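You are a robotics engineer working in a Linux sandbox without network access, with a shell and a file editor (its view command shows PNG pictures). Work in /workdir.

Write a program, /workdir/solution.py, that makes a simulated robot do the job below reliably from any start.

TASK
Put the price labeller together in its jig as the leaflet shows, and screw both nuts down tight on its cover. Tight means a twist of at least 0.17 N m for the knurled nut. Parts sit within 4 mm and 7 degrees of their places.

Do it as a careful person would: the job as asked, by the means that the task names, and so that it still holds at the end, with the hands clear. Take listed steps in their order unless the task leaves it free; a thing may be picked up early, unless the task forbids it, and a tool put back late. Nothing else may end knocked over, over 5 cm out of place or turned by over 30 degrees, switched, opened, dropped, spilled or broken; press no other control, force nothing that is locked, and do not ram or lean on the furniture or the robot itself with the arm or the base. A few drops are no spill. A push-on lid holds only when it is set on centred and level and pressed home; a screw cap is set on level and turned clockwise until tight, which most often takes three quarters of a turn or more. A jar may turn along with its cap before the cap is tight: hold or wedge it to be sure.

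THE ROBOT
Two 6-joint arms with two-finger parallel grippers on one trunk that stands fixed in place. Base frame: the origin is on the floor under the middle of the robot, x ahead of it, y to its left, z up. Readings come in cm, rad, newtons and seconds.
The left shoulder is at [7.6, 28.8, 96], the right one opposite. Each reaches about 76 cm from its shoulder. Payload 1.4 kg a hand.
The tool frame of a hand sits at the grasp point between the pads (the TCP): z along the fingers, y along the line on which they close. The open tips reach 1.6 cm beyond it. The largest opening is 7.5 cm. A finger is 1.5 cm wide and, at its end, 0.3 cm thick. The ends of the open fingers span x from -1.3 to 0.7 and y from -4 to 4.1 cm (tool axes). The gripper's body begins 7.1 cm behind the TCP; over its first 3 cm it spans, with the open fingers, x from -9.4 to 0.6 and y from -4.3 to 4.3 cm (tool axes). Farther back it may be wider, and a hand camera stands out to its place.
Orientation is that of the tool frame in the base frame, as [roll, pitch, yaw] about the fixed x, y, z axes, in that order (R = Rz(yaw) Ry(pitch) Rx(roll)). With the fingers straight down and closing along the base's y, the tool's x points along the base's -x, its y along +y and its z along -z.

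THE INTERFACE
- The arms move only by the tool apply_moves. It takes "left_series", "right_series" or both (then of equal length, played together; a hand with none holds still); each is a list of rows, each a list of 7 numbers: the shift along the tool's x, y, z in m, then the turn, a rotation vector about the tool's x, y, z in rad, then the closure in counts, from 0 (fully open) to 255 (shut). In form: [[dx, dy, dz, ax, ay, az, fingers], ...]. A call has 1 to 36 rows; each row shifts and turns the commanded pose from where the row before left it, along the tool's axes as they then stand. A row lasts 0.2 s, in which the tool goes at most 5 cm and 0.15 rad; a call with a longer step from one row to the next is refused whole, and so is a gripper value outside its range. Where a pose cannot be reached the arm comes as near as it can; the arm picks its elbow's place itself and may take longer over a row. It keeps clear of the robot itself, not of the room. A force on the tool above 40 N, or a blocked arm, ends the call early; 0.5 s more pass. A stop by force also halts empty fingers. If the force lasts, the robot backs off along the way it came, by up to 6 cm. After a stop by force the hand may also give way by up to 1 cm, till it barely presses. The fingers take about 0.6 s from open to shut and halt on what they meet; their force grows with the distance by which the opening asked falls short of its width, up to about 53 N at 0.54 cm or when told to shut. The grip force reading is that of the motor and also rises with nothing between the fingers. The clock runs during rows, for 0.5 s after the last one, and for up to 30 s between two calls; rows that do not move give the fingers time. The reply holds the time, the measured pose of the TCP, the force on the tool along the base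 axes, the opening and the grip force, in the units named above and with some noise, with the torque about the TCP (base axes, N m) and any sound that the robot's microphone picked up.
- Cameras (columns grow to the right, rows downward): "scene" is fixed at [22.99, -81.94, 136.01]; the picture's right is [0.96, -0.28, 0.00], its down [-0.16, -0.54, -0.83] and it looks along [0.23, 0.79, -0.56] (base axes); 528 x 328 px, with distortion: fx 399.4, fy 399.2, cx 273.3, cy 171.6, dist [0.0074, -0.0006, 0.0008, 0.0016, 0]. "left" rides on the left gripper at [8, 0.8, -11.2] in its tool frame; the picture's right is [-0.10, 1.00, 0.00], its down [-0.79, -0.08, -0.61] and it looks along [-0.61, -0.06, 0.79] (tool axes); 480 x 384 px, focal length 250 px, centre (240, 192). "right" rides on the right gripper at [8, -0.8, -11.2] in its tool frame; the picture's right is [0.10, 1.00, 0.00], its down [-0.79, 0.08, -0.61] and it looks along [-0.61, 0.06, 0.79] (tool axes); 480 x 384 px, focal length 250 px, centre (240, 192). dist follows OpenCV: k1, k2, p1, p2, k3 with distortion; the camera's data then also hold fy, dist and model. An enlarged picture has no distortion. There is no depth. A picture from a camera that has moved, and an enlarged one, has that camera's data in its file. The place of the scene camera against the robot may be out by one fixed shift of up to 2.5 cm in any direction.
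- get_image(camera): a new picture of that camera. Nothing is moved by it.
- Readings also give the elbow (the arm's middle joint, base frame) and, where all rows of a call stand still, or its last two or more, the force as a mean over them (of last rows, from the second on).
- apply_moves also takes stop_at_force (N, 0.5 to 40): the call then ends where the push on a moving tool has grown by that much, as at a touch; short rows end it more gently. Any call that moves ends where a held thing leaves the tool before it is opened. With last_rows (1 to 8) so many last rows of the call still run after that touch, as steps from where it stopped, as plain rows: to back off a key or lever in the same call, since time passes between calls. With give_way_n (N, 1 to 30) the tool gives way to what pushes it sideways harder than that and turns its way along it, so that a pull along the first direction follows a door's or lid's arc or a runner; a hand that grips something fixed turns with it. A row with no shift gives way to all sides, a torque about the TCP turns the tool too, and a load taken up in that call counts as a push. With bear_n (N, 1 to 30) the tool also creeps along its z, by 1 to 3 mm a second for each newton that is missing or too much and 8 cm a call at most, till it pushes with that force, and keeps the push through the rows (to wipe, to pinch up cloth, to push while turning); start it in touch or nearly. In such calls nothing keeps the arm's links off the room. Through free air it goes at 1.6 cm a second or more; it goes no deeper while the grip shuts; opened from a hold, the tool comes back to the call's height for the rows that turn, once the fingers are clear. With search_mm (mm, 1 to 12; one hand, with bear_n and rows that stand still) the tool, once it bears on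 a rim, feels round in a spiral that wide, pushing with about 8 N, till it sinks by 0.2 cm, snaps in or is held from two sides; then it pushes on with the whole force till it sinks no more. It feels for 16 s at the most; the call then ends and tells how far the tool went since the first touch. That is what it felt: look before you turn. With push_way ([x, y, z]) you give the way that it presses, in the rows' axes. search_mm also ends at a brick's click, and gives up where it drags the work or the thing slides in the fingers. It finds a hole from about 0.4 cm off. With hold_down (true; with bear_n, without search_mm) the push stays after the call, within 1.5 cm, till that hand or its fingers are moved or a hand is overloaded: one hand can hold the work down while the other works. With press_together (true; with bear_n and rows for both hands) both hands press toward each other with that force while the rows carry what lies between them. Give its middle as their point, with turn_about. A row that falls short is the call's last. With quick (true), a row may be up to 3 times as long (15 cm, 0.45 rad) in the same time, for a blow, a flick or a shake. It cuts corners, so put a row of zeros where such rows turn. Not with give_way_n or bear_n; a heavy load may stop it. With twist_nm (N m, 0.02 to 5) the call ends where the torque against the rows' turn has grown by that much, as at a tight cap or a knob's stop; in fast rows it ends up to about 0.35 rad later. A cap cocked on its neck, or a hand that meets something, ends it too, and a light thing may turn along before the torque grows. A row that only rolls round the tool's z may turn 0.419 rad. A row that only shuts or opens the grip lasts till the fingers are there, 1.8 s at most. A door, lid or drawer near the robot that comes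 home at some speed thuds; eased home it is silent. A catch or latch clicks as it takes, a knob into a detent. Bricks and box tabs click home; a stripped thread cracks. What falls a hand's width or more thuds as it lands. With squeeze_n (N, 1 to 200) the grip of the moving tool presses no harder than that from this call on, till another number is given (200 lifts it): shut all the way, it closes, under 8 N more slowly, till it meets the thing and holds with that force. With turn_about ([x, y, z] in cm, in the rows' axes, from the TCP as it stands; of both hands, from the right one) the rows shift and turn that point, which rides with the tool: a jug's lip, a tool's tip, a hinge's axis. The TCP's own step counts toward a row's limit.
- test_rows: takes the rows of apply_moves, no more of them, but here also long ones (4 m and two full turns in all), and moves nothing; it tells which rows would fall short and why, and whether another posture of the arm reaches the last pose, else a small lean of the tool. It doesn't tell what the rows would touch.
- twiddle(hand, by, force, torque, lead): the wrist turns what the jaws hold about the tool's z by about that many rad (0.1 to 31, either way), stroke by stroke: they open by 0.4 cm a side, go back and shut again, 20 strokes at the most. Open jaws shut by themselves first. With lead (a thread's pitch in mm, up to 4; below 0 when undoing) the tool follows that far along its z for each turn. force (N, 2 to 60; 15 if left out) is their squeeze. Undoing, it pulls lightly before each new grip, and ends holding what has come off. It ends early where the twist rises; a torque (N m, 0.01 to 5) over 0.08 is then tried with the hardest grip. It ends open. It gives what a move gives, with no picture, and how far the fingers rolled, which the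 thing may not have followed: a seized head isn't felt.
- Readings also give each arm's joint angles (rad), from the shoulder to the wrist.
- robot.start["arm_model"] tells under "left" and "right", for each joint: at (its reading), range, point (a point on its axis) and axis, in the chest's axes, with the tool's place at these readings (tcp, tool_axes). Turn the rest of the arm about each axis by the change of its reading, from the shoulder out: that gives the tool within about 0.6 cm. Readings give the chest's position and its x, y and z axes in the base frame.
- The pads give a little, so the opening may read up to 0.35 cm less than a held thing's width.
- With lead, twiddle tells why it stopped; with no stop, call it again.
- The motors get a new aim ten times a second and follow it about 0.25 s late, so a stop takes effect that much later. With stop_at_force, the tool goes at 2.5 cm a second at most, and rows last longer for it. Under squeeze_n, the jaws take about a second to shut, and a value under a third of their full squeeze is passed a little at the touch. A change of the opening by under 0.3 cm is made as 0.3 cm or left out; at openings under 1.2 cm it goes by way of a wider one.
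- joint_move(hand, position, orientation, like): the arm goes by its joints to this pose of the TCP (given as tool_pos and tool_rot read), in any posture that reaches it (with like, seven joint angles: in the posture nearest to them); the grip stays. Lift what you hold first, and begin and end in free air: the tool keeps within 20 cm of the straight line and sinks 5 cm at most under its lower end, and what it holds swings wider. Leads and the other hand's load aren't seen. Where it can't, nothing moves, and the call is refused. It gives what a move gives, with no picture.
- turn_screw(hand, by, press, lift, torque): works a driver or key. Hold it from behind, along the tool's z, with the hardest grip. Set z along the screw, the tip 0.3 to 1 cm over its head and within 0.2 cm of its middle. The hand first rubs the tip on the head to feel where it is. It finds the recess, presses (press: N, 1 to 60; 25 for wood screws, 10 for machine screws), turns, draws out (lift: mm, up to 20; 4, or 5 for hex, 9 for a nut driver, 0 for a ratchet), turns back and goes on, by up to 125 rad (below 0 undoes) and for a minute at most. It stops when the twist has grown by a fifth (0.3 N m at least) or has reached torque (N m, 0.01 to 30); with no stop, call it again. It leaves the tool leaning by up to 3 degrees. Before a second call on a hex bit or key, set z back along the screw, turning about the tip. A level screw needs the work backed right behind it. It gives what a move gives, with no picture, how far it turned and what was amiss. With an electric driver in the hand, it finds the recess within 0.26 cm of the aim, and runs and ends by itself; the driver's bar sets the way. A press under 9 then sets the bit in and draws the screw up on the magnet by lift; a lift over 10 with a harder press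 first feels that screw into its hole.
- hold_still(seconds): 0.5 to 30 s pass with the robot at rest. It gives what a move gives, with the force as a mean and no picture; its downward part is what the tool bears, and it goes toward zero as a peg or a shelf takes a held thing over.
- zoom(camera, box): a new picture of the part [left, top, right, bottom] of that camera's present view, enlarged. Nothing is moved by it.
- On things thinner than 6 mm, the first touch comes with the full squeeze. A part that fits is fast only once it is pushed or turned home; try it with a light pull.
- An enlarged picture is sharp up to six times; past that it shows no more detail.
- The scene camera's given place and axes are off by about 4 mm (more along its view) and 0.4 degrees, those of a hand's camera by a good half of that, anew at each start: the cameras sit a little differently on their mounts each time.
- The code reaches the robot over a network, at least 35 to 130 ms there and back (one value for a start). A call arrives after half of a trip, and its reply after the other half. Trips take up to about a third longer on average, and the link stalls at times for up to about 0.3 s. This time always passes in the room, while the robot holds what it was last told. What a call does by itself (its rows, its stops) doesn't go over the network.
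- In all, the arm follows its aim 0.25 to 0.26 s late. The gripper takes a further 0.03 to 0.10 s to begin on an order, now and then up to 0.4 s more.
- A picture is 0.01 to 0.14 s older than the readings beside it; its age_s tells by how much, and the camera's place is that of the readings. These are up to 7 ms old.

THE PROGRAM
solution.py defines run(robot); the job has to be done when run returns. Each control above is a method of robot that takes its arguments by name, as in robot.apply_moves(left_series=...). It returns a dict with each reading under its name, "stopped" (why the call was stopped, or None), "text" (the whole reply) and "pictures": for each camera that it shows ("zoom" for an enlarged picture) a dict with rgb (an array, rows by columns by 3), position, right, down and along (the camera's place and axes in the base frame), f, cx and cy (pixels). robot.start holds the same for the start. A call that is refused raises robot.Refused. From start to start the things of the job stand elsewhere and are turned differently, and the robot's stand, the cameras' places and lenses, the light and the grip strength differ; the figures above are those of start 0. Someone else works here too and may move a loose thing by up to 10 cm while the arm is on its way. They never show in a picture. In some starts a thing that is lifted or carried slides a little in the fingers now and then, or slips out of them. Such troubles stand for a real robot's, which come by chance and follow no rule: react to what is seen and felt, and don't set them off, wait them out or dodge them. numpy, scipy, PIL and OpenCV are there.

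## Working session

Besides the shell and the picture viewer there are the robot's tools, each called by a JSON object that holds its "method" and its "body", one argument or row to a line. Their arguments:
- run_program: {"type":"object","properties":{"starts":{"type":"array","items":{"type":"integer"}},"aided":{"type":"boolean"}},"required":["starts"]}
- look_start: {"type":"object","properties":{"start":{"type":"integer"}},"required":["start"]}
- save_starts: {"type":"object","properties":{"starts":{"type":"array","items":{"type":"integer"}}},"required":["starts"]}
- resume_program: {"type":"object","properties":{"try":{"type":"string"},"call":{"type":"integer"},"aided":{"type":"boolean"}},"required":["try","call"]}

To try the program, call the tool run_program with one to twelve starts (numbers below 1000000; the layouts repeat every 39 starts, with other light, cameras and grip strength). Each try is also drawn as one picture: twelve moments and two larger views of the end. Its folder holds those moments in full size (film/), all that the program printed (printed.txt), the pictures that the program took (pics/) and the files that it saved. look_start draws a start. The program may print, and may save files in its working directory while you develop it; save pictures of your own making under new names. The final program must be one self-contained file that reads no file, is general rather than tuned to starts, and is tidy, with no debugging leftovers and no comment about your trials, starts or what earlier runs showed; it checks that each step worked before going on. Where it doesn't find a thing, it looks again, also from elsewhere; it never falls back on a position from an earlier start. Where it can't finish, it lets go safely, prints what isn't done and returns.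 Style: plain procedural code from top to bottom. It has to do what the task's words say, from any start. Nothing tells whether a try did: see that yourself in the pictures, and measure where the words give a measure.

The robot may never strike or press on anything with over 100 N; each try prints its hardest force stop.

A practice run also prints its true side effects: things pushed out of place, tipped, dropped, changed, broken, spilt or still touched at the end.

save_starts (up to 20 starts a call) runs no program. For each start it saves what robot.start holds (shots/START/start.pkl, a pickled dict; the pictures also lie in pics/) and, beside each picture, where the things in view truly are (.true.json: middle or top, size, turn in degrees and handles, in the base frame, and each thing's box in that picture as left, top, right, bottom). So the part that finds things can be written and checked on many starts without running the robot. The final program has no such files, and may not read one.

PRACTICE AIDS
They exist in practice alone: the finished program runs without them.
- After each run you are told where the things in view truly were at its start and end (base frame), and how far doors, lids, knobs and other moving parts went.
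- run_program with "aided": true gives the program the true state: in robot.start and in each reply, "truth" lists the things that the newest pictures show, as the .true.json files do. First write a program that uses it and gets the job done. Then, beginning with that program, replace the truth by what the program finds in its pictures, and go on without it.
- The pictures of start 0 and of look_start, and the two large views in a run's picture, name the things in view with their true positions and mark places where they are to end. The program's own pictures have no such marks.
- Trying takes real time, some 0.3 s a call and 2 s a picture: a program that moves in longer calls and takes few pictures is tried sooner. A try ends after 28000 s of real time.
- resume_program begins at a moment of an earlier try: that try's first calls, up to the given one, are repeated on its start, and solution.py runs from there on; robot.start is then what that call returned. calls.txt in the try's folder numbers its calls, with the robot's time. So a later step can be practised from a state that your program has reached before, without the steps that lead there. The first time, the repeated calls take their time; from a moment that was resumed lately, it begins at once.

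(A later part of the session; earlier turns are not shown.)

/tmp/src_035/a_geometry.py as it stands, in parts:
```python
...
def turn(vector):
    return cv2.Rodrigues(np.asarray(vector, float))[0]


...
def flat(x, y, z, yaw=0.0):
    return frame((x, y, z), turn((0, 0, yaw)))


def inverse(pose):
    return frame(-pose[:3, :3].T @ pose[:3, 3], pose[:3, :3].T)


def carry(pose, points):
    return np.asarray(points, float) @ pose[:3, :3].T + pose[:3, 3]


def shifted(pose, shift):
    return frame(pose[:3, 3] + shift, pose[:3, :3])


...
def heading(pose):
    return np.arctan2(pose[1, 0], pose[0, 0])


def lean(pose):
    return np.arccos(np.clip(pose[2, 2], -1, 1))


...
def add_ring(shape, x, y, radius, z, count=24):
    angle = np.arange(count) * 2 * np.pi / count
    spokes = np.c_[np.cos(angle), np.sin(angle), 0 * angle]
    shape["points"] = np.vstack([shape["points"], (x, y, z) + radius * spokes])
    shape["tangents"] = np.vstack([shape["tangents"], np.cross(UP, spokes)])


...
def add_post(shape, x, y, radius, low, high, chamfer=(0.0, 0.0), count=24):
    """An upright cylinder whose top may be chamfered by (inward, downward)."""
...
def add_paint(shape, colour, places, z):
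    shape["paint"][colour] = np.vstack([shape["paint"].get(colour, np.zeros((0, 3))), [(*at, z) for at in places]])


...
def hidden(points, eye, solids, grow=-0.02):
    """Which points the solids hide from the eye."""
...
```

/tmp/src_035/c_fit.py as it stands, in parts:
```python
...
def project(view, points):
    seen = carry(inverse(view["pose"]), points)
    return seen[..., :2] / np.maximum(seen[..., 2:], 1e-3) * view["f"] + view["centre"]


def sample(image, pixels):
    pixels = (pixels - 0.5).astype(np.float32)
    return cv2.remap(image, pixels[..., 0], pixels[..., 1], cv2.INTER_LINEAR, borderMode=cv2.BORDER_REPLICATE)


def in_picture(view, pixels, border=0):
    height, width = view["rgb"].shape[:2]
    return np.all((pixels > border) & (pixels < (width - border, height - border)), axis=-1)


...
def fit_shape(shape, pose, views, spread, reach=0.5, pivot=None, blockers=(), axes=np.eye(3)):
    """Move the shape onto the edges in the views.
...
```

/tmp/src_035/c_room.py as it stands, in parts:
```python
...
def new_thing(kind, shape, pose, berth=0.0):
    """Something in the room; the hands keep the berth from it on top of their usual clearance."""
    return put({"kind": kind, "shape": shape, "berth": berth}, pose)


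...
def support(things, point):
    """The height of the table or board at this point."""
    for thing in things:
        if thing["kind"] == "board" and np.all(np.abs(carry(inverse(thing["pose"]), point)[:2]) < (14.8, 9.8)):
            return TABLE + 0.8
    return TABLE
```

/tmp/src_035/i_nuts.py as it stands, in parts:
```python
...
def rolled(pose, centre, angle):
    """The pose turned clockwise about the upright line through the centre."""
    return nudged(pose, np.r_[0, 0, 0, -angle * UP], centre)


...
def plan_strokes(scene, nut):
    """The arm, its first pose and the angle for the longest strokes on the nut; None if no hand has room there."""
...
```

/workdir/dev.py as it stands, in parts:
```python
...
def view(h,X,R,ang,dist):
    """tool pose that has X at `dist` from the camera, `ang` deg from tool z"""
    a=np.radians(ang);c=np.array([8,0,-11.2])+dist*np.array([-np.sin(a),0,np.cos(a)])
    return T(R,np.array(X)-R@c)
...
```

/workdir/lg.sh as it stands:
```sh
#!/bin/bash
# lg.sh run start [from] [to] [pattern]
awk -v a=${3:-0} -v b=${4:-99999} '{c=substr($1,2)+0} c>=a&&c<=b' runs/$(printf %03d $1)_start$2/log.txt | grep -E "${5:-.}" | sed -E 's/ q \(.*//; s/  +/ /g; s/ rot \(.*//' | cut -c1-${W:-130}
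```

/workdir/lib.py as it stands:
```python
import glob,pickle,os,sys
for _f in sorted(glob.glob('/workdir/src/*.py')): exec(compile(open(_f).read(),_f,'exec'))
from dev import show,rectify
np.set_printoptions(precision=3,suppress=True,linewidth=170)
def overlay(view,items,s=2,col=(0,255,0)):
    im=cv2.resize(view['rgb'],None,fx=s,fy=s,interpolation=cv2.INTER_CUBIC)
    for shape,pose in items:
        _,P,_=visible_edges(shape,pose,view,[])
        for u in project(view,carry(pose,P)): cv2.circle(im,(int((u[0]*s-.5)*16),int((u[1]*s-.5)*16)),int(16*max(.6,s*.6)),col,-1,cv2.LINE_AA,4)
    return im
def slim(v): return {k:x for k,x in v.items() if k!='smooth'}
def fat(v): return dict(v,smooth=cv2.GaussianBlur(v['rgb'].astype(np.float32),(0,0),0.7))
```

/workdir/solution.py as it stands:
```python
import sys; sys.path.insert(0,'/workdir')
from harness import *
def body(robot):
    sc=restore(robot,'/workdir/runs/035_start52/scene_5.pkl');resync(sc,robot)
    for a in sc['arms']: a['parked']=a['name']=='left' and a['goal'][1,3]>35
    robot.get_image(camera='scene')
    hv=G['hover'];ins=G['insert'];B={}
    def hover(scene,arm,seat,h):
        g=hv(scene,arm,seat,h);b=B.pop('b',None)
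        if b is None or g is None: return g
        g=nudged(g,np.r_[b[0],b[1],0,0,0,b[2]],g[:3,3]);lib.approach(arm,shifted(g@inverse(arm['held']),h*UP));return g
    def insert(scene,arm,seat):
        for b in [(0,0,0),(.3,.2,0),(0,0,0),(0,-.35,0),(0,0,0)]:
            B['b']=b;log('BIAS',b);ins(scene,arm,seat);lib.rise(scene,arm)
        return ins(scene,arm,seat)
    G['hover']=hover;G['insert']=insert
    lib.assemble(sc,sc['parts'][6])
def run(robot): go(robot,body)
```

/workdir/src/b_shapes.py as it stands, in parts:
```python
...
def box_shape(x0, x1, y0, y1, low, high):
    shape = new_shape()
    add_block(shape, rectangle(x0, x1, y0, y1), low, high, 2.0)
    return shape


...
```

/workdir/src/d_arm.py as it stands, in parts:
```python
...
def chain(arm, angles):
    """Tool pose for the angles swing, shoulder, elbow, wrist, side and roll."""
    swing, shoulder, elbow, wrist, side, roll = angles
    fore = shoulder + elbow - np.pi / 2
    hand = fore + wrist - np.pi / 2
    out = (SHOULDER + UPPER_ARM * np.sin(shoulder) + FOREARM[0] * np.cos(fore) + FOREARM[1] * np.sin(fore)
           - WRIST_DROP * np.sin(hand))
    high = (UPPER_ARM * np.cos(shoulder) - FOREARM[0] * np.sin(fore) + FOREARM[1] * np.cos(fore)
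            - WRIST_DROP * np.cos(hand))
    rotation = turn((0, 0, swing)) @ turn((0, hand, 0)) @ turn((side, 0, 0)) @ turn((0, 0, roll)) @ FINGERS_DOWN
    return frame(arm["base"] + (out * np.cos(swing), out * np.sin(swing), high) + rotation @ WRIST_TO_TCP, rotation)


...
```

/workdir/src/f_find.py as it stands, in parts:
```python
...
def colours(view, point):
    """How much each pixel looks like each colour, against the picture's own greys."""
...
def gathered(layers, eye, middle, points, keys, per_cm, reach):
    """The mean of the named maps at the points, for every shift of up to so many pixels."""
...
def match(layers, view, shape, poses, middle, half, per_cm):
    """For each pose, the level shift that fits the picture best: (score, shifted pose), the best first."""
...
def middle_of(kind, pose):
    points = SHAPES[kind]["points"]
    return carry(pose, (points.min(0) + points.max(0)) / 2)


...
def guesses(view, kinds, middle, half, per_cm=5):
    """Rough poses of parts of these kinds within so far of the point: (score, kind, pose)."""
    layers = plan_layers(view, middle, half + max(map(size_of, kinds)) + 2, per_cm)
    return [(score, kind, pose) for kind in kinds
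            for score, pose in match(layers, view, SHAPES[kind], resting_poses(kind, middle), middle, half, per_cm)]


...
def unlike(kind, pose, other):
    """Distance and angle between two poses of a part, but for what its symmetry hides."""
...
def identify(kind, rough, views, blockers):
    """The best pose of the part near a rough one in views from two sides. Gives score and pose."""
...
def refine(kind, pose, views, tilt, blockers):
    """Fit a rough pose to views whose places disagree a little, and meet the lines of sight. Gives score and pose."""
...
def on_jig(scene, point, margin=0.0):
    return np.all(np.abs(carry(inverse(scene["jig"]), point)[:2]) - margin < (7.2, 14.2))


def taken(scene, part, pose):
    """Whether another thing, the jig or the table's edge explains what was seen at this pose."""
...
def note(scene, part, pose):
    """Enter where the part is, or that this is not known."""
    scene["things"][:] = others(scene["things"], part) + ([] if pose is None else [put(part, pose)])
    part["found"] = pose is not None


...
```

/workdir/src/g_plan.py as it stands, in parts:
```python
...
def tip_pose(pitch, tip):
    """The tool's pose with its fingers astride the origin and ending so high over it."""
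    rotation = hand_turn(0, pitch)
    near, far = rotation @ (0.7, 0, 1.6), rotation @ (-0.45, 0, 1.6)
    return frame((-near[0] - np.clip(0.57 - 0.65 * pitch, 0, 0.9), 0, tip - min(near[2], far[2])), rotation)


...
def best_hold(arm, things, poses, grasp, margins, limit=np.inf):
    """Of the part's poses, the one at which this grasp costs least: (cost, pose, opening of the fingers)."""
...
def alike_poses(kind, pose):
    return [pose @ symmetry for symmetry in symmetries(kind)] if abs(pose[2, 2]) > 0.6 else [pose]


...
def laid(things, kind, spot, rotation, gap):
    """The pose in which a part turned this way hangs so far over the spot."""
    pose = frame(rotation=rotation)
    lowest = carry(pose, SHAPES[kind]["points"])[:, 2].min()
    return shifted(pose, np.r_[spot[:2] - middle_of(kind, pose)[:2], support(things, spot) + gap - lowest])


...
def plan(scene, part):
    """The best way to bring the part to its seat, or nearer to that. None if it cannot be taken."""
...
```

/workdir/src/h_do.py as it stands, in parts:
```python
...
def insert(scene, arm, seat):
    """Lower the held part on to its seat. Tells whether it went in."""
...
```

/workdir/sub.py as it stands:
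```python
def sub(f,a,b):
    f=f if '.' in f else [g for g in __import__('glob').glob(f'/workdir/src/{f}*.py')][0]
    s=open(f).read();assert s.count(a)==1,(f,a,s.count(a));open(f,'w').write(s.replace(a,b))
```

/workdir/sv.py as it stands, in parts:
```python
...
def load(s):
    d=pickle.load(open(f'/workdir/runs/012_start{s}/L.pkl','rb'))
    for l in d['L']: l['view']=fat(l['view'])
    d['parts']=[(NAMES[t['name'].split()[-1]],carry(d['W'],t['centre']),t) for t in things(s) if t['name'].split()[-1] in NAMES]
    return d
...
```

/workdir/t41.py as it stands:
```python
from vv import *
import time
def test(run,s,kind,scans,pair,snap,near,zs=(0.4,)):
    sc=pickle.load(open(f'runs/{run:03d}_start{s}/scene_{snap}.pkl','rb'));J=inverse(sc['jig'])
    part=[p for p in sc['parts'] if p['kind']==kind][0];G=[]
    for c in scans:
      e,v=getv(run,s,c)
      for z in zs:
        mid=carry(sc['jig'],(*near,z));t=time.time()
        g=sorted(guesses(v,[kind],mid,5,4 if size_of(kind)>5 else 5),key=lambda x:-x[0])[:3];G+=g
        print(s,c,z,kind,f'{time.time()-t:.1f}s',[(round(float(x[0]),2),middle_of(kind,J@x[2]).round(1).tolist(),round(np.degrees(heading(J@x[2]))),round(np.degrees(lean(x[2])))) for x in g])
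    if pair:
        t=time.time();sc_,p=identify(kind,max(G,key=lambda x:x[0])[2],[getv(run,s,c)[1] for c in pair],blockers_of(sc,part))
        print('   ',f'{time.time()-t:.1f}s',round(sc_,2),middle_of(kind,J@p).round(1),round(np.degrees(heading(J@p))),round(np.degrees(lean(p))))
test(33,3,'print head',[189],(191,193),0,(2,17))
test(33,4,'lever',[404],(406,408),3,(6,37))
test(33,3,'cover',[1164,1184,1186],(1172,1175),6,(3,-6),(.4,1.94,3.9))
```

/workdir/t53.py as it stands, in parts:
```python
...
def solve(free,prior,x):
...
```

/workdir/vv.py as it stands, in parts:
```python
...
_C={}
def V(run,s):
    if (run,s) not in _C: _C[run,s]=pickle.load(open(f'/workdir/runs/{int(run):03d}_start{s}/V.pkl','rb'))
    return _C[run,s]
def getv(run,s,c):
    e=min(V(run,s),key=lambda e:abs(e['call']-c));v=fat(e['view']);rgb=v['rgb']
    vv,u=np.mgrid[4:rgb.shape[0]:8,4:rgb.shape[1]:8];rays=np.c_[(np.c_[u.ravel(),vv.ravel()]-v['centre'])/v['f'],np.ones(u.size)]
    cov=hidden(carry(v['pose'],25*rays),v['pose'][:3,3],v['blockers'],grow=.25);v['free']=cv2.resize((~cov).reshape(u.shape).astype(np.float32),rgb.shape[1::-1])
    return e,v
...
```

{"method": "resume_program", "body": {
  "try": "035_start52",
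  "call": 395,
  "aided": true
}}

```text
start 52: the program ran to its end; ended at 837 s after 128 calls; force stops 0; side effects: none; picture: runs/038_start52/film.png
truly, at the start (base frame, cm): label roll middle [43.0, 37.0, 75.7], turned 115.0 degrees; feed wheel middle [66.5, 4.3, 75.0], turned -138.0 degrees; ink roller middle [34.6, 36.4, 75.0], turned 132.0 degrees; print head middle [55.0, 30.5, 75.9], turned -90.0 degrees; return spring middle [42.2, 14.4, 75.0], turned 84.0 degrees; squeeze lever middle [64.4, 24.2, 75.8], turned -41.0 degrees; labeller cover middle [51.7, -35.8, 76.1], turned 136.0 degrees; knurled nut middle [44.0, -14.9, 74.6], turned 161.0 degrees; knurled nut middle [42.2, 1.8, 74.6], turned 99.0 degrees; labeller parts board middle [53.5, 26.0, 75.2], turned -90.0 degrees; labeller jig middle [56.0, -4.0, 75.2], turned -90.0 degrees; labeller case middle [56.2, -3.9, 77.3], turned -90.0 degrees; cover board middle [50.8, -33.8, 74.8], turned -84.0 degrees
truly, at the end (base frame, cm): squeeze lever middle [52.4, -8.9, 76.7], turned -90.0 degrees; labeller cover middle [56.3, -4.0, 78.4], turned -90.0 degrees; knurled nut middle [44.0, -14.9, 74.6], turned 161.0 degrees; knurled nut middle [42.2, 1.8, 74.6], turned 99.0 degrees; labeller case middle [56.2, -4.0, 77.3], turned -90.0 degrees; labeller jig middle [56.0, -4.0, 75.2], turned -90.0 degrees; cover board middle [50.8, -33.8, 74.8], turned -84.0 degrees; labeller leaflet middle [83.8, -5.4, 87.3], turned -85.0 degrees; labeller parts board middle [53.5, 26.0, 75.2], turned -90.0 degrees; bleach ticket middle [58.6, 57.2, 77.1], turned -90.0 degrees
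truly, parts that move: yellow display tray left inner wall turns from 90 (shut) to 0 (open) degrees: 0 at the start, 0 to 0 on the way, 0 at the end; yellow display tray left front ear turns from 90 (shut) to 0 (open) degrees: 0 at the start, 0 to 0 on the way, 0 at the end; yellow display tray left wall top turns from 90 (shut) to 0 (open) degrees: 0 at the start, 0 to 0 on the way, 0 at the end
VERDICT head 1 roller 1 wheel 1 lever 1 spring 1 roll 1 cover 1 nut 132!! nut 132!! 128
```

```bash
cd /workdir; W=150 ./lg.sh 38 52 0 999 "PLAN|BIAS|move z[56]|feel|insert|LIFT|DRIFT|STOP|VERD|Err|DONE|identify" | head -70; ./lg.sh 38 52 0 30 sight
```

```text
[1] PLAN cover right cost 1.4 pitch 35 open 6.2 seat
[13] BIAS (0, 0, 0)
[25] move z6.9 (-0.3,-0.1,0.2) F (-0.1,0.8,-0.1) w4.85
[26] move z6.0 (0.9,0.2,3.2) F (-0.1,-0.8,1.6) w4.85
[26] insert True
[29] BIAS (0.3, 0.2, 0)
[38] move z6.9 (1.7,0.7,5.8) F (-0.5,0.2,1.6) w4.85
[39] feel (2.3,0.8,5.7)
[51] move z6.9 (0.0,0.2,1.4) F (0.0,-0.3,-0.5) w4.85
[52] move z6.0 (0.8,1.0,2.5) F (-2.0,-0.8,1.8) w4.85
[52] insert True
[55] BIAS (0, 0, 0)
[64] move z6.9 (0.4,0.0,1.2) F (0.6,1.0,0.1) w4.85
[65] move z6.0 (0.7,0.4,2.8) F (0.1,-0.4,0.5) w4.85
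[65] insert True
[68] BIAS (0, -0.35, 0)
[77] move z6.9 (2.1,1.1,5.9) F (-0.1,1.0,1.6) w4.85
[78] feel (3.2,1.1,5.9)
[90] move z6.9 (0.1,-0.1,0.7) F (-0.8,-0.6,-0.5) w4.85
[91] move z6.0 (0.3,0.0,2.9) F (0.7,2.0,1.6) w4.85
[91] insert True
[94] BIAS (0, 0, 0)
[103] move z6.9 (-0.0,-0.7,-0.8) F (-0.5,-0.8,-0.4) w4.85
[104] move z6.0 (0.6,0.3,3.0) F (-1.9,-0.8,0.9) w4.85
[104] insert True
[115] move z6.9 (-0.2,0.1,0.5) F (0.2,1.2,-0.1) w4.85
[116] move z6.0 (0.8,0.3,2.9) F (-0.7,-0.3,0.3) w4.85
[116] insert True
[128] identify cover 0.84 (0.3,0.0,4.3) y0 T0
[128] DONE cover (0.6,-0.7,0.6) t=837
[128] VERDICT head 1 roller 1 wheel 1 lever 1 spring 1 roll 1 cover 1 nut 132!! nut 132!!
[6] sight cover 0.93 (-1.4,-1.7,0.5) deg(-0.7,0.1,0.2)
[12] sight cover 0.98 (-0.3,0.3,-0.9) deg(0.5,-0.1,0.6)
[15] sight cover 0.98 (0.1,-0.0,0.1) deg(0.2,-0.1,0.0)
[18] sight cover 0.98 (0.0,0.0,-0.0) deg(-0.0,0.0,0.0)
[21] sight cover 0.98 (-0.0,-0.0,0.0) deg(0.0,-0.1,-0.0)
```

```bash
cd /workdir; cp -r src /tmp/src_039; cat > build.sh <<'EOF'
#!/bin/bash
cd /workdir; python - <<'PY'
import glob,re
s=''.join(open(f).read() for f in sorted(glob.glob('src/*.py')))
s=re.sub(r'\n+(# -{20,} )',r'\n\n\n\1',s)
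open('solution.py','w').write(s)
PY
EOF
chmod +x build.sh; ./build.sh; wc solution.py; python - <<'EOF'
import ast,re,collections
s=open('/workdir/solution.py').read();t=ast.parse(s)
names=[n.name for n in t.body if isinstance(n,ast.FunctionDef)]
for n in t.body:
    if isinstance(n,ast.Assign): names+=[x.id for g in n.targets for x in ast.walk(g) if isinstance(x,ast.Name)]
    if isinstance(n,(ast.Import,ast.ImportFrom)): names+=[a.asname or a.name for a in n.names]
loads=collections.Counter(x.id for x in ast.walk(t) if isinstance(x,ast.Name) and isinstance(x.ctx,ast.Load))
print('unused',[n for n in names if not loads[n]]);print('dupes',[n for n,c in collections.Counter(names).items() if c>1])
for f in [n for n in t.body if isinstance(n,ast.FunctionDef)]:
    st={x.id for x in ast.walk(f) if isinstance(x,ast.Name) and isinstance(x.ctx,ast.Store)}|{a.arg for a in f.args.args}
    ld={x.id for x in ast.walk(f) if isinstance(x,ast.Name) and isinstance(x.ctx,ast.Load)}
    if st-ld-{'_'}: print('unused local',f.name,st-ld-{'_'})
    if st&set(names): print('shadows',f.name,st&set(names))
print('long',[(i+1,len(l)) for i,l in enumerate(s.split('\n')) if len(l)>120])
print([l.strip() for l in s.split('\n') if '#' in l and '-----' not in l]);print(re.findall(r'open\(|print\(|import \w+',s))
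EOF
python -m pyflakes solution.py 2>&1 | head; python -m pycodestyle --max-line-length=125 solution.py 2>&1 | head
```

```text
  2412  15077 116468 solution.py
unused []
dupes []
shadows spring_shape {'around'}
shadows fingertips_shape {'line'}
shadows outline {'bearing'}
shadows edge_strength {'colours'}
shadows chain {'swing'}
shadows unchain {'swing'}
shadows resume_command {'swing'}
shadows guess_jig {'match'}
shadows wire_edges {'rise'}
shadows fit_coils {'rolled'}
shadows crowding {'rise'}
shadows cheaper_halfway {'take'}
shadows plan {'pick'}
shadows plan_strokes {'run'}
long [(270, 124), (310, 125), (327, 123), (751, 122), (928, 121), (1107, 123), (1140, 126), (1195, 121), (1205, 125), (1295, 121), (1339, 122), (1562, 123), (1647, 122), (1715, 121), (1799, 124), (2048, 131), (2212, 123), (2222, 125), (2333, 126), (2334, 122)]
['# Errors of the readings: joint zeros (6), sag (4), place of the arm (3), its lean (2), camera on its mount (6).', "# A nut's faces look alike: it counts as lying as it did, or the right way up if it has fallen over since.", '# The block that the fingers take (its pose in the part and its half sizes), heights for the fingertips over its', '# underside with their costs, the squeeze in N, and how high over its seat the part first meets what guides it.', '# How far aside, below and above its seat, and how far turned, a part may be seen to lie.', '# The cover is hollow, so the studs reach its holes well after they have passed its edge.']
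['import functools', 'import itertools', 'import cv2', 'import numpy', 'import ndimage', 'import least_squares', 'import ConvexHull', 'import Rotation', 'print(']
python3.13: No module named pyflakes
python3.13: No module named pycodestyle
```

```bash
cd /workdir; cat > /tmp/e5.py <<'EOF'
import sys,re,glob,ast
sys.path.insert(0,'/workdir')
from sub import sub
def ren(fn,old,new):
    for f in glob.glob('/workdir/src/*.py'):
        s=open(f).read();L=s.split('\n')
        for n in ast.parse(s).body:
            if isinstance(n,ast.FunctionDef) and n.name==fn:
                hits=sorted({(x.lineno,x.col_offset) for x in ast.walk(n) if isinstance(x,ast.Name) and x.id==old},reverse=True)
                assert not any(isinstance(x,ast.Name) and x.id==new for x in ast.walk(n)),(fn,new)
                for r,c in hits:
                    assert L[r-1][c:c+len(old)]==old
                    L[r-1]=L[r-1][:c]+new+L[r-1][c+len(old):]
                open(f,'w').write('\n'.join(L));return
    raise SystemExit(fn)
for a in [('spring_shape','around','circle'),('fingertips_shape','line','edge'),('outline','bearing','towards'),('edge_strength','colours','profiles'),
          ('chain','swing','slew'),('unchain','swing','slew'),('resume_command','swing','slew'),('guess_jig','match','overlap'),('wire_edges','rise','climb'),
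          ('fit_coils','rolled','turned'),('crowding','rise','height'),('cheaper_halfway','take','hold'),('plan','pick','source'),('plan_strokes','run','stretch')]: ren(*a)
sub('d_arm','the angles swing, shoulder','the angles slew, shoulder')
EOF
python /tmp/e5.py; ./build.sh; awk 'length>120{print FILENAME":"FNR": "$0}' src/*.py
```

```text
src/b_shapes.py:63: # ---------------------------------------------------------------- the parts (frames: as they sit in the case, z from below)
src/b_shapes.py:103:     shape["barrels"] += [(*corner, 0.12, 0.1, 1.86) for corner in np.linspace(back[2], front[2], 10)[[1, -2]] + (0.02, 0.12)]
src/b_shapes.py:120:     add_paint(shape, "plain", [(x, y) for x in (-0.95, 0.95) for y in (-1.6, -0.5, 0.5, 1.6)] + [(0, -2.5), (0, 2.5)], 0.6)
src/d_arm.py:141:     """Command the joints through a path of angles, a row each. Tells why the arm did not get to its end, if it didn't."""
src/e_jig.py:2: # ---------------------------------------------------------------- finding the jig, and learning the arms' errors from it
src/f_find.py:57:         maps = {**dict(enumerate(edges)), **{name: sample(image, pixels) for name, image in colours(view, middle).items()}}
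src/f_find.py:90:             score *= gathered(layers, eye, middle, points, [name] * len(points), per_cm, reach) ** 0.7 if len(points) else 0.8
src/f_find.py:145:     pose, score, count = fit_shape(shape, pose, views, spread, reach, middle if pivot is None else pivot, blockers, axes)
src/f_find.py:155:             points = points[in_picture(view, project(view, points)) & ~hidden(points, eye, view["blockers"] + blockers, 0.1)]
src/f_find.py:245:     ends = [np.linalg.solve(sum(weights), sum(weight @ carry(fit[0], (0, y, 0.6)) for weight, fit in zip(weights, fits)))
src/f_find.py:289:             best = max([best] + [refine(kind, pose, views, tilt, blockers) for pose in alike], key=lambda entry: entry[0])
src/f_find.py:512:         scene["guesses"] = [guess for guess in scene["guesses"] if guess[1] != kind or unlike(kind, pose, guess[2])[0] > 2]
src/g_plan.py:56:         return [spun(kind, (0, roll, 0)) @ flat(0, 0, 0, yaw) for roll in (0, 0.2, -0.2, 0.4, -0.4) for yaw in (0, np.pi)]
src/g_plan.py:124:             cost, at, opening = best_hold(arm, things, alike_poses(kind, pose), grasp, (1.2, 0.7) if picking else (0.6,))
src/g_plan.py:208:                         down, rest = laid(things, kind, spot, spin @ held, 0.1), laid(things, kind, spot, spin @ settled, 0)
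src/h_do.py:177:     offsets = np.minimum(1.6 * share, 5 - 5 * share).clip(0, 1)[:, None] * np.c_[np.cos(19 * share), np.sin(19 * share), 0 * share]
src/i_nuts.py:14:     *via, goal = [rolled(start, centre, angle) for angle in np.linspace(first, last, 2 + int(abs(last - first) / 0.2))[1:]]
src/i_nuts.py:24:             poses = [flat(*centre, bearing(arm, centre) + yaw) @ tip_pose(pitch, 0.38) for yaw in np.linspace(1.2, -1.2, 25)]
src/y_scene.py:20:     scene.update(jig=jig, case=new_thing("case", CASE, jig), leaflet=new_thing("leaflet", LEAFLET, jig @ flat(15, 0, 0), 0.6))
src/y_scene.py:21:     scene["things"][1:] = [scene["case"], scene["leaflet"], new_thing("goods", box_shape(8, 40, 50, 80, 0, 21), jig, 0.5),
```

```bash
cd /workdir; cat > /tmp/e6.py <<'EOF'
import sys; sys.path.insert(0,'/workdir')
from sub import sub
sub('b_shapes','the parts (frames: as they sit in the case, z from below)','the parts (frames: as they sit in the case)')
sub('b_shapes','''    shape["barrels"] += [(*corner, 0.12, 0.1, 1.86) for corner in np.linspace(back[2], front[2], 10)[[1, -2]] + (0.02, 0.12)]''',
'''    corners = np.linspace(back[2], front[2], 10)[[1, -2]] + (0.02, 0.12)
    shape["barrels"] += [(*corner, 0.12, 0.1, 1.86) for corner in corners]''')
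sub('b_shapes','''    add_paint(shape, "plain", [(x, y) for x in (-0.95, 0.95) for y in (-1.6, -0.5, 0.5, 1.6)] + [(0, -2.5), (0, 2.5)], 0.6)''',
'''    add_paint(shape, "plain", [(x, y) for x in (-0.95, 0.95) for y in (-1.6, -0.5, 0.5, 1.6)], 0.6)
    add_paint(shape, "plain", [(0, -2.5), (0, 2.5)], 0.6)''')
sub('d_arm',"Tells why the arm did not get to its end, if it didn't.","Tells why the arm stopped short, if it did.")
sub('e_jig',"finding the jig, and learning the arms' errors from it","finding the jig, and the arms' errors from it")
sub('f_find','''        maps = {**dict(enumerate(edges)), **{name: sample(image, pixels) for name, image in colours(view, middle).items()}}
''','''        maps = dict(enumerate(edges))
        maps.update({name: sample(image, pixels) for name, image in colours(view, middle).items()})
''')
sub('f_find','''            score *= gathered(layers, eye, middle, points, [name] * len(points), per_cm, reach) ** 0.7 if len(points) else 0.8''',
'''            keys = [name] * len(points)
            score *= gathered(layers, eye, middle, points, keys, per_cm, reach) ** 0.7 if keys else 0.8''')
sub('f_find','''    pose, score, count = fit_shape(shape, pose, views, spread, reach, middle if pivot is None else pivot, blockers, axes)''',
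'''    pivot = middle if pivot is None else pivot
    pose, score, count = fit_shape(shape, pose, views, spread, reach, pivot, blockers, axes)''')
sub('f_find','''            points = points[in_picture(view, project(view, points)) & ~hidden(points, eye, view["blockers"] + blockers, 0.1)]''',
'''            covered = hidden(points, eye, view["blockers"] + blockers, 0.1)
            points = points[in_picture(view, project(view, points)) & ~covered]''')
sub('f_find','''    ends = [np.linalg.solve(sum(weights), sum(weight @ carry(fit[0], (0, y, 0.6)) for weight, fit in zip(weights, fits)))
            for y in (-2, 2)]''','''    pulls = [sum(weight @ carry(fit[0], (0, y, 0.6)) for weight, fit in zip(weights, fits)) for y in (-2, 2)]
    ends = [np.linalg.solve(sum(weights), pull) for pull in pulls]''')
sub('f_find','''            best = max([best] + [refine(kind, pose, views, tilt, blockers) for pose in alike], key=lambda entry: entry[0])''',
'''            best = max(best, *(refine(kind, pose, views, tilt, blockers) for pose in alike), key=lambda entry: entry[0])''')
sub('f_find','''        scene["guesses"] = [guess for guess in scene["guesses"] if guess[1] != kind or unlike(kind, pose, guess[2])[0] > 2]''',
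'''        scene["guesses"] = [guess for guess in scene["guesses"]
                            if guess[1] != kind or unlike(kind, pose, guess[2])[0] > 2]''')
sub('g_plan','''@ flat(0, 0, 0, yaw) for roll in (0, 0.2, -0.2, 0.4, -0.4) for yaw in (0, np.pi)]''','''@ flat(0, 0, 0, yaw)
                for roll in (0, 0.2, -0.2, 0.4, -0.4) for yaw in (0, np.pi)]''')
sub('g_plan','''    found = []
    for arm in scene["arms"]:
        for grasp in choices:
            cost, at, opening = best_hold(arm, things, alike_poses(kind, pose), grasp, (1.2, 0.7) if picking else (0.6,))''',
'''    found, margins = [], (1.2, 0.7) if picking else (0.6,)
    for arm in scene["arms"]:
        for grasp in choices:
            cost, at, opening = best_hold(arm, things, alike_poses(kind, pose), grasp, margins)''')
sub('g_plan','''                        spin = turn(yaw * UP)
                        down, rest = laid(things, kind, spot, spin @ held, 0.1), laid(things, kind, spot, spin @ settled, 0)''',
'''                        down = laid(things, kind, spot, turn(yaw * UP) @ held, 0.1)
                        rest = laid(things, kind, spot, turn(yaw * UP) @ settled, 0)''')
sub('h_do','''    offsets = np.minimum(1.6 * share, 5 - 5 * share).clip(0, 1)[:, None] * np.c_[np.cos(19 * share), np.sin(19 * share), 0 * share]''',
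'''    radius = np.minimum(1.6 * share, 5 - 5 * share).clip(0, 1)
    offsets = radius[:, None] * np.c_[np.cos(19 * share), np.sin(19 * share), 0 * share]''')
sub('i_nuts','''    *via, goal = [rolled(start, centre, angle) for angle in np.linspace(first, last, 2 + int(abs(last - first) / 0.2))[1:]]''',
'''    angles = np.linspace(first, last, 2 + int(abs(last - first) / 0.2))[1:]
    *via, goal = [rolled(start, centre, angle) for angle in angles]''')
sub('i_nuts','''@ tip_pose(pitch, 0.38) for yaw in np.linspace(1.2, -1.2, 25)]''','''@ tip_pose(pitch, 0.38)
                     for yaw in np.linspace(1.2, -1.2, 25)]''')
sub('y_scene','''    scene.update(jig=jig, case=new_thing("case", CASE, jig), leaflet=new_thing("leaflet", LEAFLET, jig @ flat(15, 0, 0), 0.6))
    scene["things"][1:] = [scene["case"], scene["leaflet"], new_thing("goods", box_shape(8, 40, 50, 80, 0, 21), jig, 0.5),
''','''    scene.update(jig=jig, case=new_thing("case", CASE, jig),
                 leaflet=new_thing("leaflet", LEAFLET, jig @ flat(15, 0, 0), 0.6))
    scene["things"][1:] = [scene["case"], scene["leaflet"],
                           new_thing("goods", box_shape(8, 40, 50, 80, 0, 21), jig, 0.5),
''')
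sub('a_geometry','''Lengths are in cm,''','''The hand cameras find the case and the parts by fitting their shapes to the pictures; the case also serves to
calibrate each arm. The parts go in by the leaflet's order: print head, ink roller, feed wheel, lever, spring, label
roll, cover, nuts. Each is seen on its seat before the next is taken. The job itself is in do_job, near the end.

Lengths are in cm,''')
EOF
python /tmp/e6.py; ./build.sh; awk 'length>120{print FILENAME":"FNR": "$0}' solution.py; export OMP_NUM_THREADS=1; python -c "import solution; print('ok')"; python t41.py 2>&1 | cut -c1-200; python - <<'EOF'
import sys; sys.path.insert(0,'/workdir')
from lib import *
import time
sc=pickle.load(open('/workdir/runs/035_start44/scene_0.pkl','rb'))
for p in sc['parts']:
    p['shape']=SHAPES[p['kind']]
    t=time.time();w=plan(sc,p) if p['found'] else None;print(p['kind'],w and (w['arm']['name'],round(w['cost'],2),w['seats']),round(time.time()-t,1))
n=sc['parts'][7];note(sc,n,sc['jig']@n['seat']);print(plan_strokes(sc,n)[2])
EOF
cp -r src /tmp/src_final1; cp solution.py /tmp/final1.py
```

```text
ok
3 189 0.4 print head 0.4s [(0.87, [1.6, 17.4, 1.6], 150, 131), (0.86, [1.6, 17.4, 1.6], -30, 131), (0.81, [1.4, 17.6, 1.4], -40, 163)]
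    2.0s 0.71 [ 1.7 17.4  1.3] 149 131
4 404 0.4 lever 0.7s [(1.21, [5.8, 37.3, 1.7], 84, 90), (1.16, [5.8, 37.3, 1.7], -96, 90), (1.16, [5.8, 37.5, 1.7], -101, 90)]
    5.9s 0.58 [ 5.9 37.3  2.2] 102 76
3 1164 0.4 cover 0.6s [(0.81, [3.0, -9.2, 3.7], -18, 26), (0.77, [0.5, -1.0, 3.7], -6, 26), (0.77, [-0.0, -1.0, 3.7], 6, 26)]
3 1164 1.94 cover 0.6s [(0.79, [-0.0, -1.3, 3.2], 3, 0), (0.79, [-0.5, -1.5, 5.3], 6, 26), (0.77, [0.7, -1.0, 3.2], 9, 0)]
3 1164 3.9 cover 0.6s [(0.81, [-0.8, -1.8, 5.2], 0, 0), (0.78, [-0.5, -1.5, 5.2], 3, 0), (0.75, [-1.5, -1.5, 5.2], -3, 0)]
3 1184 0.4 cover 0.6s [(0.89, [3.0, -9.5, 3.7], -18, 26), (0.83, [0.2, -1.0, 3.7], 6, 26), (0.78, [1.0, -1.0, 3.7], 0, 26)]
3 1184 1.94 cover 0.6s [(0.81, [-0.5, -1.8, 5.3], 6, 26), (0.79, [0.2, -1.0, 3.2], 3, 0), (0.78, [0.5, -1.0, 3.2], 6, 0)]
3 1184 3.9 cover 0.6s [(0.79, [-1.0, -1.8, 5.2], 0, 0), (0.78, [-0.8, -1.8, 5.2], 3, 0), (0.76, [-1.3, -1.8, 5.2], -3, 0)]
3 1186 0.4 cover 0.6s [(0.83, [4.0, -9.5, 3.7], -18, 26), (0.78, [3.3, -9.5, 3.7], -12, 26), (0.77, [1.7, -1.0, 3.7], 0, 26)]
3 1186 1.94 cover 0.6s [(0.8, [0.2, -1.0, 5.3], 0, 26), (0.8, [2.0, -9.3, 5.3], -12, 26), (0.8, [2.5, -9.3, 5.3], -18, 26)]
3 1186 3.9 cover 0.6s [(0.76, [-2.0, -1.0, 7.2], 0, 26), (0.74, [-1.0, -1.0, 5.2], 3, 0), (0.71, [-1.5, -1.0, 5.2], 6, 0)]
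    3.1s 0.9 [ 2.9 -8.8  5.1] -30 30
print head ('left', np.float64(1.98), True) 0.4
ink roller ('left', np.float64(0.52), True) 1.9
feed wheel ('left', np.float64(0.65), True) 1.7
lever ('left', np.float64(2.97), False) 1.9
spring None 0.0
label roll ('left', np.float64(1.04), True) 1.2
cover ('right', np.float64(1.63), True) 1.2
nut ('left', np.float64(1.27), True) 1.2
nut ('right', np.float64(1.31), True) 0.8
2.0
```

```bash
cd /workdir; export OMP_NUM_THREADS=1 OPENBLAS_NUM_THREADS=1; cat > t57.py <<'EOF'
from vv import *
import glob,vv,os,re,lib
old={};exec(''.join(open(f'/tmp/src_035/{f}.py').read() for f in ('a_geometry','b_shapes')),old)
if sys.argv[1]=='old': lib.SHAPES['lever']=old['SHAPES']['lever']
out=[]
for d in sorted(glob.glob('runs/03[345]_start*')+glob.glob('runs/02[89]_start*')):
    run,s=int(d[5:8]),d.split('start')[1];sc=pickle.load(open(d+'/scene_0.pkl','rb'));J=inverse(sc['jig']);n=0
    for l in open(d+'/log.txt'):
        m=re.match(r'\[(\d+)\]\s+identify lever ([\d.]+) \(([^)]*)\) y(\S+) T(\d+)',l)
        if not m or float(m[2])<.5: continue
        c=int(m[1]);mid=carry(sc['jig'],[float(x) for x in m[3].split(',')])
        if on_jig(sc,mid) or (n>0 and int(m[5])<20) or n>3: continue
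        n+=1
        es=[e['call'] for e in V(run,s) if e['call']<=c][-2:];vs=[getv(run,s,k)[1] for k in es]
        g=max(guesses(vs[0],['lever'],np.r_[mid[:2],support(sc['things'],mid)],3),key=lambda x:x[0],default=None)
        if g is None: continue
        score,p=identify('lever',g[2],vs,[])
        t=[(x['yaw'],x['tilt']) for x in getv(run,s,c)[0]['truth'] if 'lever' in x['name']]
        print(run,s,c,f'{score:.2f} y{np.degrees(heading(J@p)):.0f} T{np.degrees(lean(p)):.0f}','|',t,flush=True)
    vv._C.clear()
EOF
(python t57.py old > /tmp/o.txt &  python t57.py new > /tmp/n.txt; wait); paste <(cut -d'|' -f1 /tmp/o.txt) <(cut -d' ' -f4- /tmp/n.txt) | column -t
```

```text
bash: column: command not found
```

```bash
cd /workdir; paste <(cut -d'|' -f1 /tmp/o.txt) <(cut -d' ' -f4- /tmp/n.txt)
```

```text
28 10 150 0.56 y131 T82 	0.58 y131 T82 | [(178.0, 0)]
28 11 264 0.58 y82 T89 	0.58 y93 T90 | [(-101.0, 0)]
28 12 147 0.90 y-7 T0 	0.77 y-7 T0 | [(-96.0, 0)]
28 13 149 0.88 y49 T1 	0.90 y49 T2 | [(-41.0, 0)]
28 16 290 0.51 y15 T66 	0.51 y162 T114 | [(103.0, 0)]
28 16 292 0.45 y16 T72 	0.27 y174 T178 | [(103.0, 0)]
28 18 147 0.90 y123 T0 	0.86 y122 T2 | [(33.0, 0)]
28 5 149 0.79 y160 T88 	0.80 y165 T89 | [(-6.0, 90)]
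28 9 149 0.94 y99 T1 	0.89 y100 T1 | [(10.0, 0)]
29 0 162 0.93 y21 T0 	0.80 y22 T0 | [(-68.0, 0)]
29 11 159 0.89 y-11 T1 	0.78 y-11 T1 | [(-101.0, 0)]
29 14 159 0.87 y78 T1 	0.79 y79 T1 | [(-11.0, 0)]
29 15 159 0.91 y17 T0 	0.67 y17 T1 | [(-73.0, 0)]
29 16 159 0.85 y-167 T1 	0.73 y-167 T1 | [(103.0, 0)]
29 17 159 0.48 y-116 T103 	0.48 y105 T67 | [(12.0, 0)]
29 19 159 0.86 y44 T2 	0.82 y43 T1 | [(-47.0, 0)]
29 7 159 0.86 y121 T8 	0.77 y121 T8 | [(32.0, 7)]
33 1 159 0.54 y116 T77 	0.76 y84 T1 | [(-6.0, 0)]
33 2 161 0.89 y-175 T3 	0.66 y-174 T3 | [(97.0, 0)]
33 3 159 0.94 y-170 T0 	0.88 y-170 T1 | [(100.0, 0)]
33 3 890 0.81 y-89 T90 	0.82 y-83 T91 | [(91.0, 90)]
33 4 159 0.90 y91 T2 	0.90 y91 T2 | [(1.0, 0)]
33 4 408 0.57 y66 T112 	0.64 y97 T68 | [(-4.0, 60)]
33 4 420 0.54 y-83 T8 	0.57 y128 T77 | [(-4.0, 60)]
33 4 426 0.80 y92 T61 	0.79 y93 T61 | [(-4.0, 60)]
33 6 161 0.88 y5 T7 	0.73 y5 T7 | [(-85.0, 7)]
33 6 1404 0.76 y130 T91 	0.74 y121 T90 | [(-59.0, 90)]
33 8 161 0.90 y-24 T1 	0.86 y-24 T1 | [(-114.0, 0)]
33 8 893 0.77 y87 T87 	0.77 y82 T88 | [(-76.0, 90)]
34 12 159 0.89 y-7 T0 	0.70 y-7 T1 | [(-96.0, 0)]
34 12 368 0.80 y79 T90 	0.79 y71 T90 | [(-104.0, 89)]
34 15 159 0.92 y17 T2 	0.77 y18 T4 | [(-73.0, 0)]
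34 15 718 0.64 y111 T74 	0.69 y-55 T81 | [(-76.0, 2)]
34 18 159 0.91 y122 T0 	0.87 y123 T1 | [(33.0, 0)]
34 5 161 0.80 y162 T89 	0.80 y171 T90 | [(-6.0, 90)]
34 5 427 0.71 y114 T84 	0.71 y114 T85 | [(-37.0, 98)]
34 5 461 0.81 y107 T179 	0.76 y107 T179 | [(-163.0, 180)]
34 5 487 0.53 y-132 T97 	0.53 y-133 T97 | [(137.0, 151)]
34 7 159 0.86 y121 T8 	0.75 y123 T11 | [(32.0, 7)]
35 39 164 0.91 y21 T0 	0.85 y22 T1 | [(-68.0, 0)]
35 44 161 0.76 y155 T88 	0.78 y161 T88 | [(-6.0, 90)]
35 45 161 0.89 y5 T7 	0.70 y5 T7 | [(-85.0, 7)]
35 48 163 0.60 y99 T42 	0.64 y-81 T41 | [(10.0, 0)]
35 50 159 0.89 y-11 T1 	0.81 y-11 T0 | [(-101.0, 0)]
35 52 163 0.87 y49 T2 	0.86 y49 T2 | [(-41.0, 0)]
35 55 165 0.72 y104 T93 	0.63 y72 T91 | [(103.0, 0)]
35 56 159 0.52 y118 T79 	0.51 y118 T79 | [(12.0, 0)]
```

```bash
cd /workdir; export OMP_NUM_THREADS=1 OPENBLAS_NUM_THREADS=1; cat > /tmp/e7.py <<'EOF'
import sys; sys.path.insert(0,'/workdir')
from sub import sub
sub('b_shapes','''    add_post(shape, 0, 0, 0.898, 0, 2.0, count=30)
    for z in (0, 2.0):
        add_ring(shape, 0, 0, 0.414, z, 16)
    back = np.array([(0.532, -0.8), (0.252, -5.0), (-0.482, -11.08)])
    front = np.array([(-0.585, -0.8), (-0.904, -4.96), (-1.652, -10.8)])
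    for z in (0.02, 1.97):
''','''    add_post(shape, 0, 0, 0.898, 0, 1.96, count=30)
    for z in (0, 1.96):
        add_ring(shape, 0, 0, 0.35, z, 16)
    back = np.array([(0.496, -0.8), (0.221, -5.0), (-0.482, -11.03)])
    front = np.array([(-0.58, -0.8), (-0.879, -4.96), (-1.6, -10.75)])
    for z in (0.02, 1.94):
''')
sub('b_shapes','''            for z in (0.02, 1.97):''','''            for z in (0.02, 1.94):''')
sub('b_shapes','''front[k]], 0.02, 1.97))''','''front[k]], 0.02, 1.94))''')
EOF
python /tmp/e7.py; cat > t58.py <<'EOF'
from vv import *
import glob,vv,os,re,lib
old={};exec(''.join(open(f'/tmp/src_035/{f}.py').read() for f in ('a_geometry','b_shapes')),old)
if sys.argv[1]=='old': lib.SHAPES['cover']=old['SHAPES']['cover']
for d in sorted(glob.glob('runs/035_start*')+glob.glob('runs/029_start*')):
    run,s=int(d[5:8]),d.split('start')[1];sc=pickle.load(open(d+'/scene_0.pkl','rb'));J=inverse(sc['jig']);o=[]
    for l in open(d+'/log.txt'):
        m=re.match(r'\[(\d+)\]\s+identify cover ([\d.]+) \(([^)]*)\) y(\S+) T(\d+)',l)
        if not m or float(m[2])<.55 or int(m[5])>10: continue
        c=int(m[1]);mid=carry(sc['jig'],[float(x) for x in m[3].split(',')])
        es=[e for e in V(run,s) if e['call']<=c]
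        rough=flat(0,0,0,np.radians(float(m[4]))+heading(sc['jig']));rough=shifted(rough,mid-middle_of('cover',rough))
        if on_jig(sc,mid):
            vs=[]
            for a,b in ((es[-4],es[-3]),(es[-2],es[-1])):
                v=getv(run,s,a['call'])[1];vs.append(v)
            bl=sc['case']['solids']
        else: vs=[getv(run,s,e['call'])[1] for e in es[-2:]];bl=[]
        score,p=identify('cover',rough,vs,bl)
        o.append(f'{score:.2f}'+(str((middle_of("cover",J@p)-middle_of("cover",flat(0,0,RIM))).round(2)) if on_jig(sc,mid) else ''))
    print(run,s,*o,flush=True)
    vv._C.clear()
EOF
(python t58.py old > /tmp/o.txt 2>&1 &  python t58.py new > /tmp/n.txt 2>&1; wait); paste -d'\n' /tmp/o.txt /tmp/n.txt
```

```text
29 0 0.88 0.55[-0.07 -0.01 -1.15] 0.60[-0.26 -0.22 -0.76] 0.91 0.84[ 0.09  0.02 -0.01]
29 0 0.88 0.60[-0.43 -0.11 -0.77] 0.57[-0.09 -0.04 -1.13] 0.90 0.91[ 0.08  0.   -0.06]
29 11 0.82 0.82[-0.36  0.15  0.02] 0.86[-0.02  0.02 -0.  ]
29 11 0.84 0.86[0.05 0.1  0.02] 0.88[-0.04  0.02 -0.04]
29 14 0.92 0.73[0.1  0.03 0.01] 0.79[ 0.01 -0.04  0.04]
29 14 0.91 0.82[ 0.13 -0.01 -0.12] 0.82[-0.01  0.01 -0.02]
29 15 0.91 0.82[0.13 0.2  0.03] 0.84[-0.06 -0.12  0.01]
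29 15 0.90 0.87[-0.    0.19  0.19] 0.82[-0.07 -0.11 -0.04]
29 16 0.79 0.81[0.1  0.09 0.1 ] 0.84[-0.03  0.1   0.01]
29 16 0.82 0.85[ 0.13  0.08 -0.03] 0.86[-0.05  0.11 -0.02]
29 17 0.87 0.84[-0.    0.09 -0.07] 0.75[-0.11  0.16  0.16]
29 17 0.88 0.87[ 0.01  0.09 -0.15] 0.78[-0.11  0.15  0.1 ]
29 19 0.85 0.80[ 0.14  0.08 -0.08] 0.82[-0.1  -0.01  0.01]
29 19 0.87 0.87[ 0.15  0.08 -0.18] 0.84[-0.12  0.01 -0.03]
29 7 0.88 0.91[ 0.25  0.06 -0.08] 0.82[ 0.2  -0.12 -0.09]
29 7 0.88 0.91[ 0.26  0.05 -0.16] 0.84[ 0.2  -0.12 -0.16]
35 39 0.82 0.71[-0.03  0.01 -0.06] 0.68[-0.36 -0.09  0.28]
35 39 0.84 0.74[-0.02 -0.02 -0.12] 0.67[-0.37 -0.11  0.24]
35 44 0.91 0.83[-0.16  0.06  0.06] 0.75[-0.12 -0.08  0.2 ]
35 44 0.91 0.85[ 0.16  0.1  -0.06] 0.76[-0.13 -0.09  0.15]
35 45 0.86 0.85[ 0.07 -0.08  0.3 ] 0.82[-0.    0.03  0.16]
35 45 0.85 0.83[ 0.06 -0.09  0.22] 0.83[-0.01  0.02  0.12]
35 48 0.92 0.89[ 0.23  0.01 -0.11] 0.80[ 0.01 -0.03 -0.01]
35 48 0.93 0.91[ 0.22 -0.01 -0.15] 0.82[ 0.   -0.04 -0.07]
35 50 0.80 0.73[ 0.08  0.06 -0.01] 0.81[-0.03 -0.07 -0.01]
35 50 0.82 0.82[ 0.12  0.04 -0.15] 0.84[-0.05 -0.04 -0.04]
35 52 0.89 0.89 0.79[ 0.04 -0.08 -0.01] 0.81[ 0.13 -0.04 -0.  ]
35 52 0.90 0.89 0.84[ 0.03 -0.1  -0.06] 0.86[ 0.13 -0.05 -0.07]
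35 55 0.84 0.75[-0.01  0.17 -0.02] 0.79[-0.04  0.2   0.  ]
35 55 0.86 0.86[-0.02  0.16 -0.07] 0.82[-0.07  0.22 -0.02]
35 56 0.83 0.79[-0.05  0.05 -0.01] 0.71[-0.19  0.02  0.2 ]
35 56 0.82 0.79[-0.04  0.04 -0.08] 0.71[-0.19  0.01  0.15]
```

```bash
cd /workdir; ./build.sh; cd /tmp && python -c "
import importlib.util as u; s=u.spec_from_file_location('s','/workdir/solution.py'); m=u.module_from_spec(s); s.loader.exec_module(m); print('ok')"; cd /workdir; rm -rf /tmp/src_final1; cp -r src /tmp/src_final1; cp solution.py /tmp/final1.py; md5sum solution.py
```

```text
ok
78c107fe19f0b8ef9f0427564dd4073d  solution.py
```

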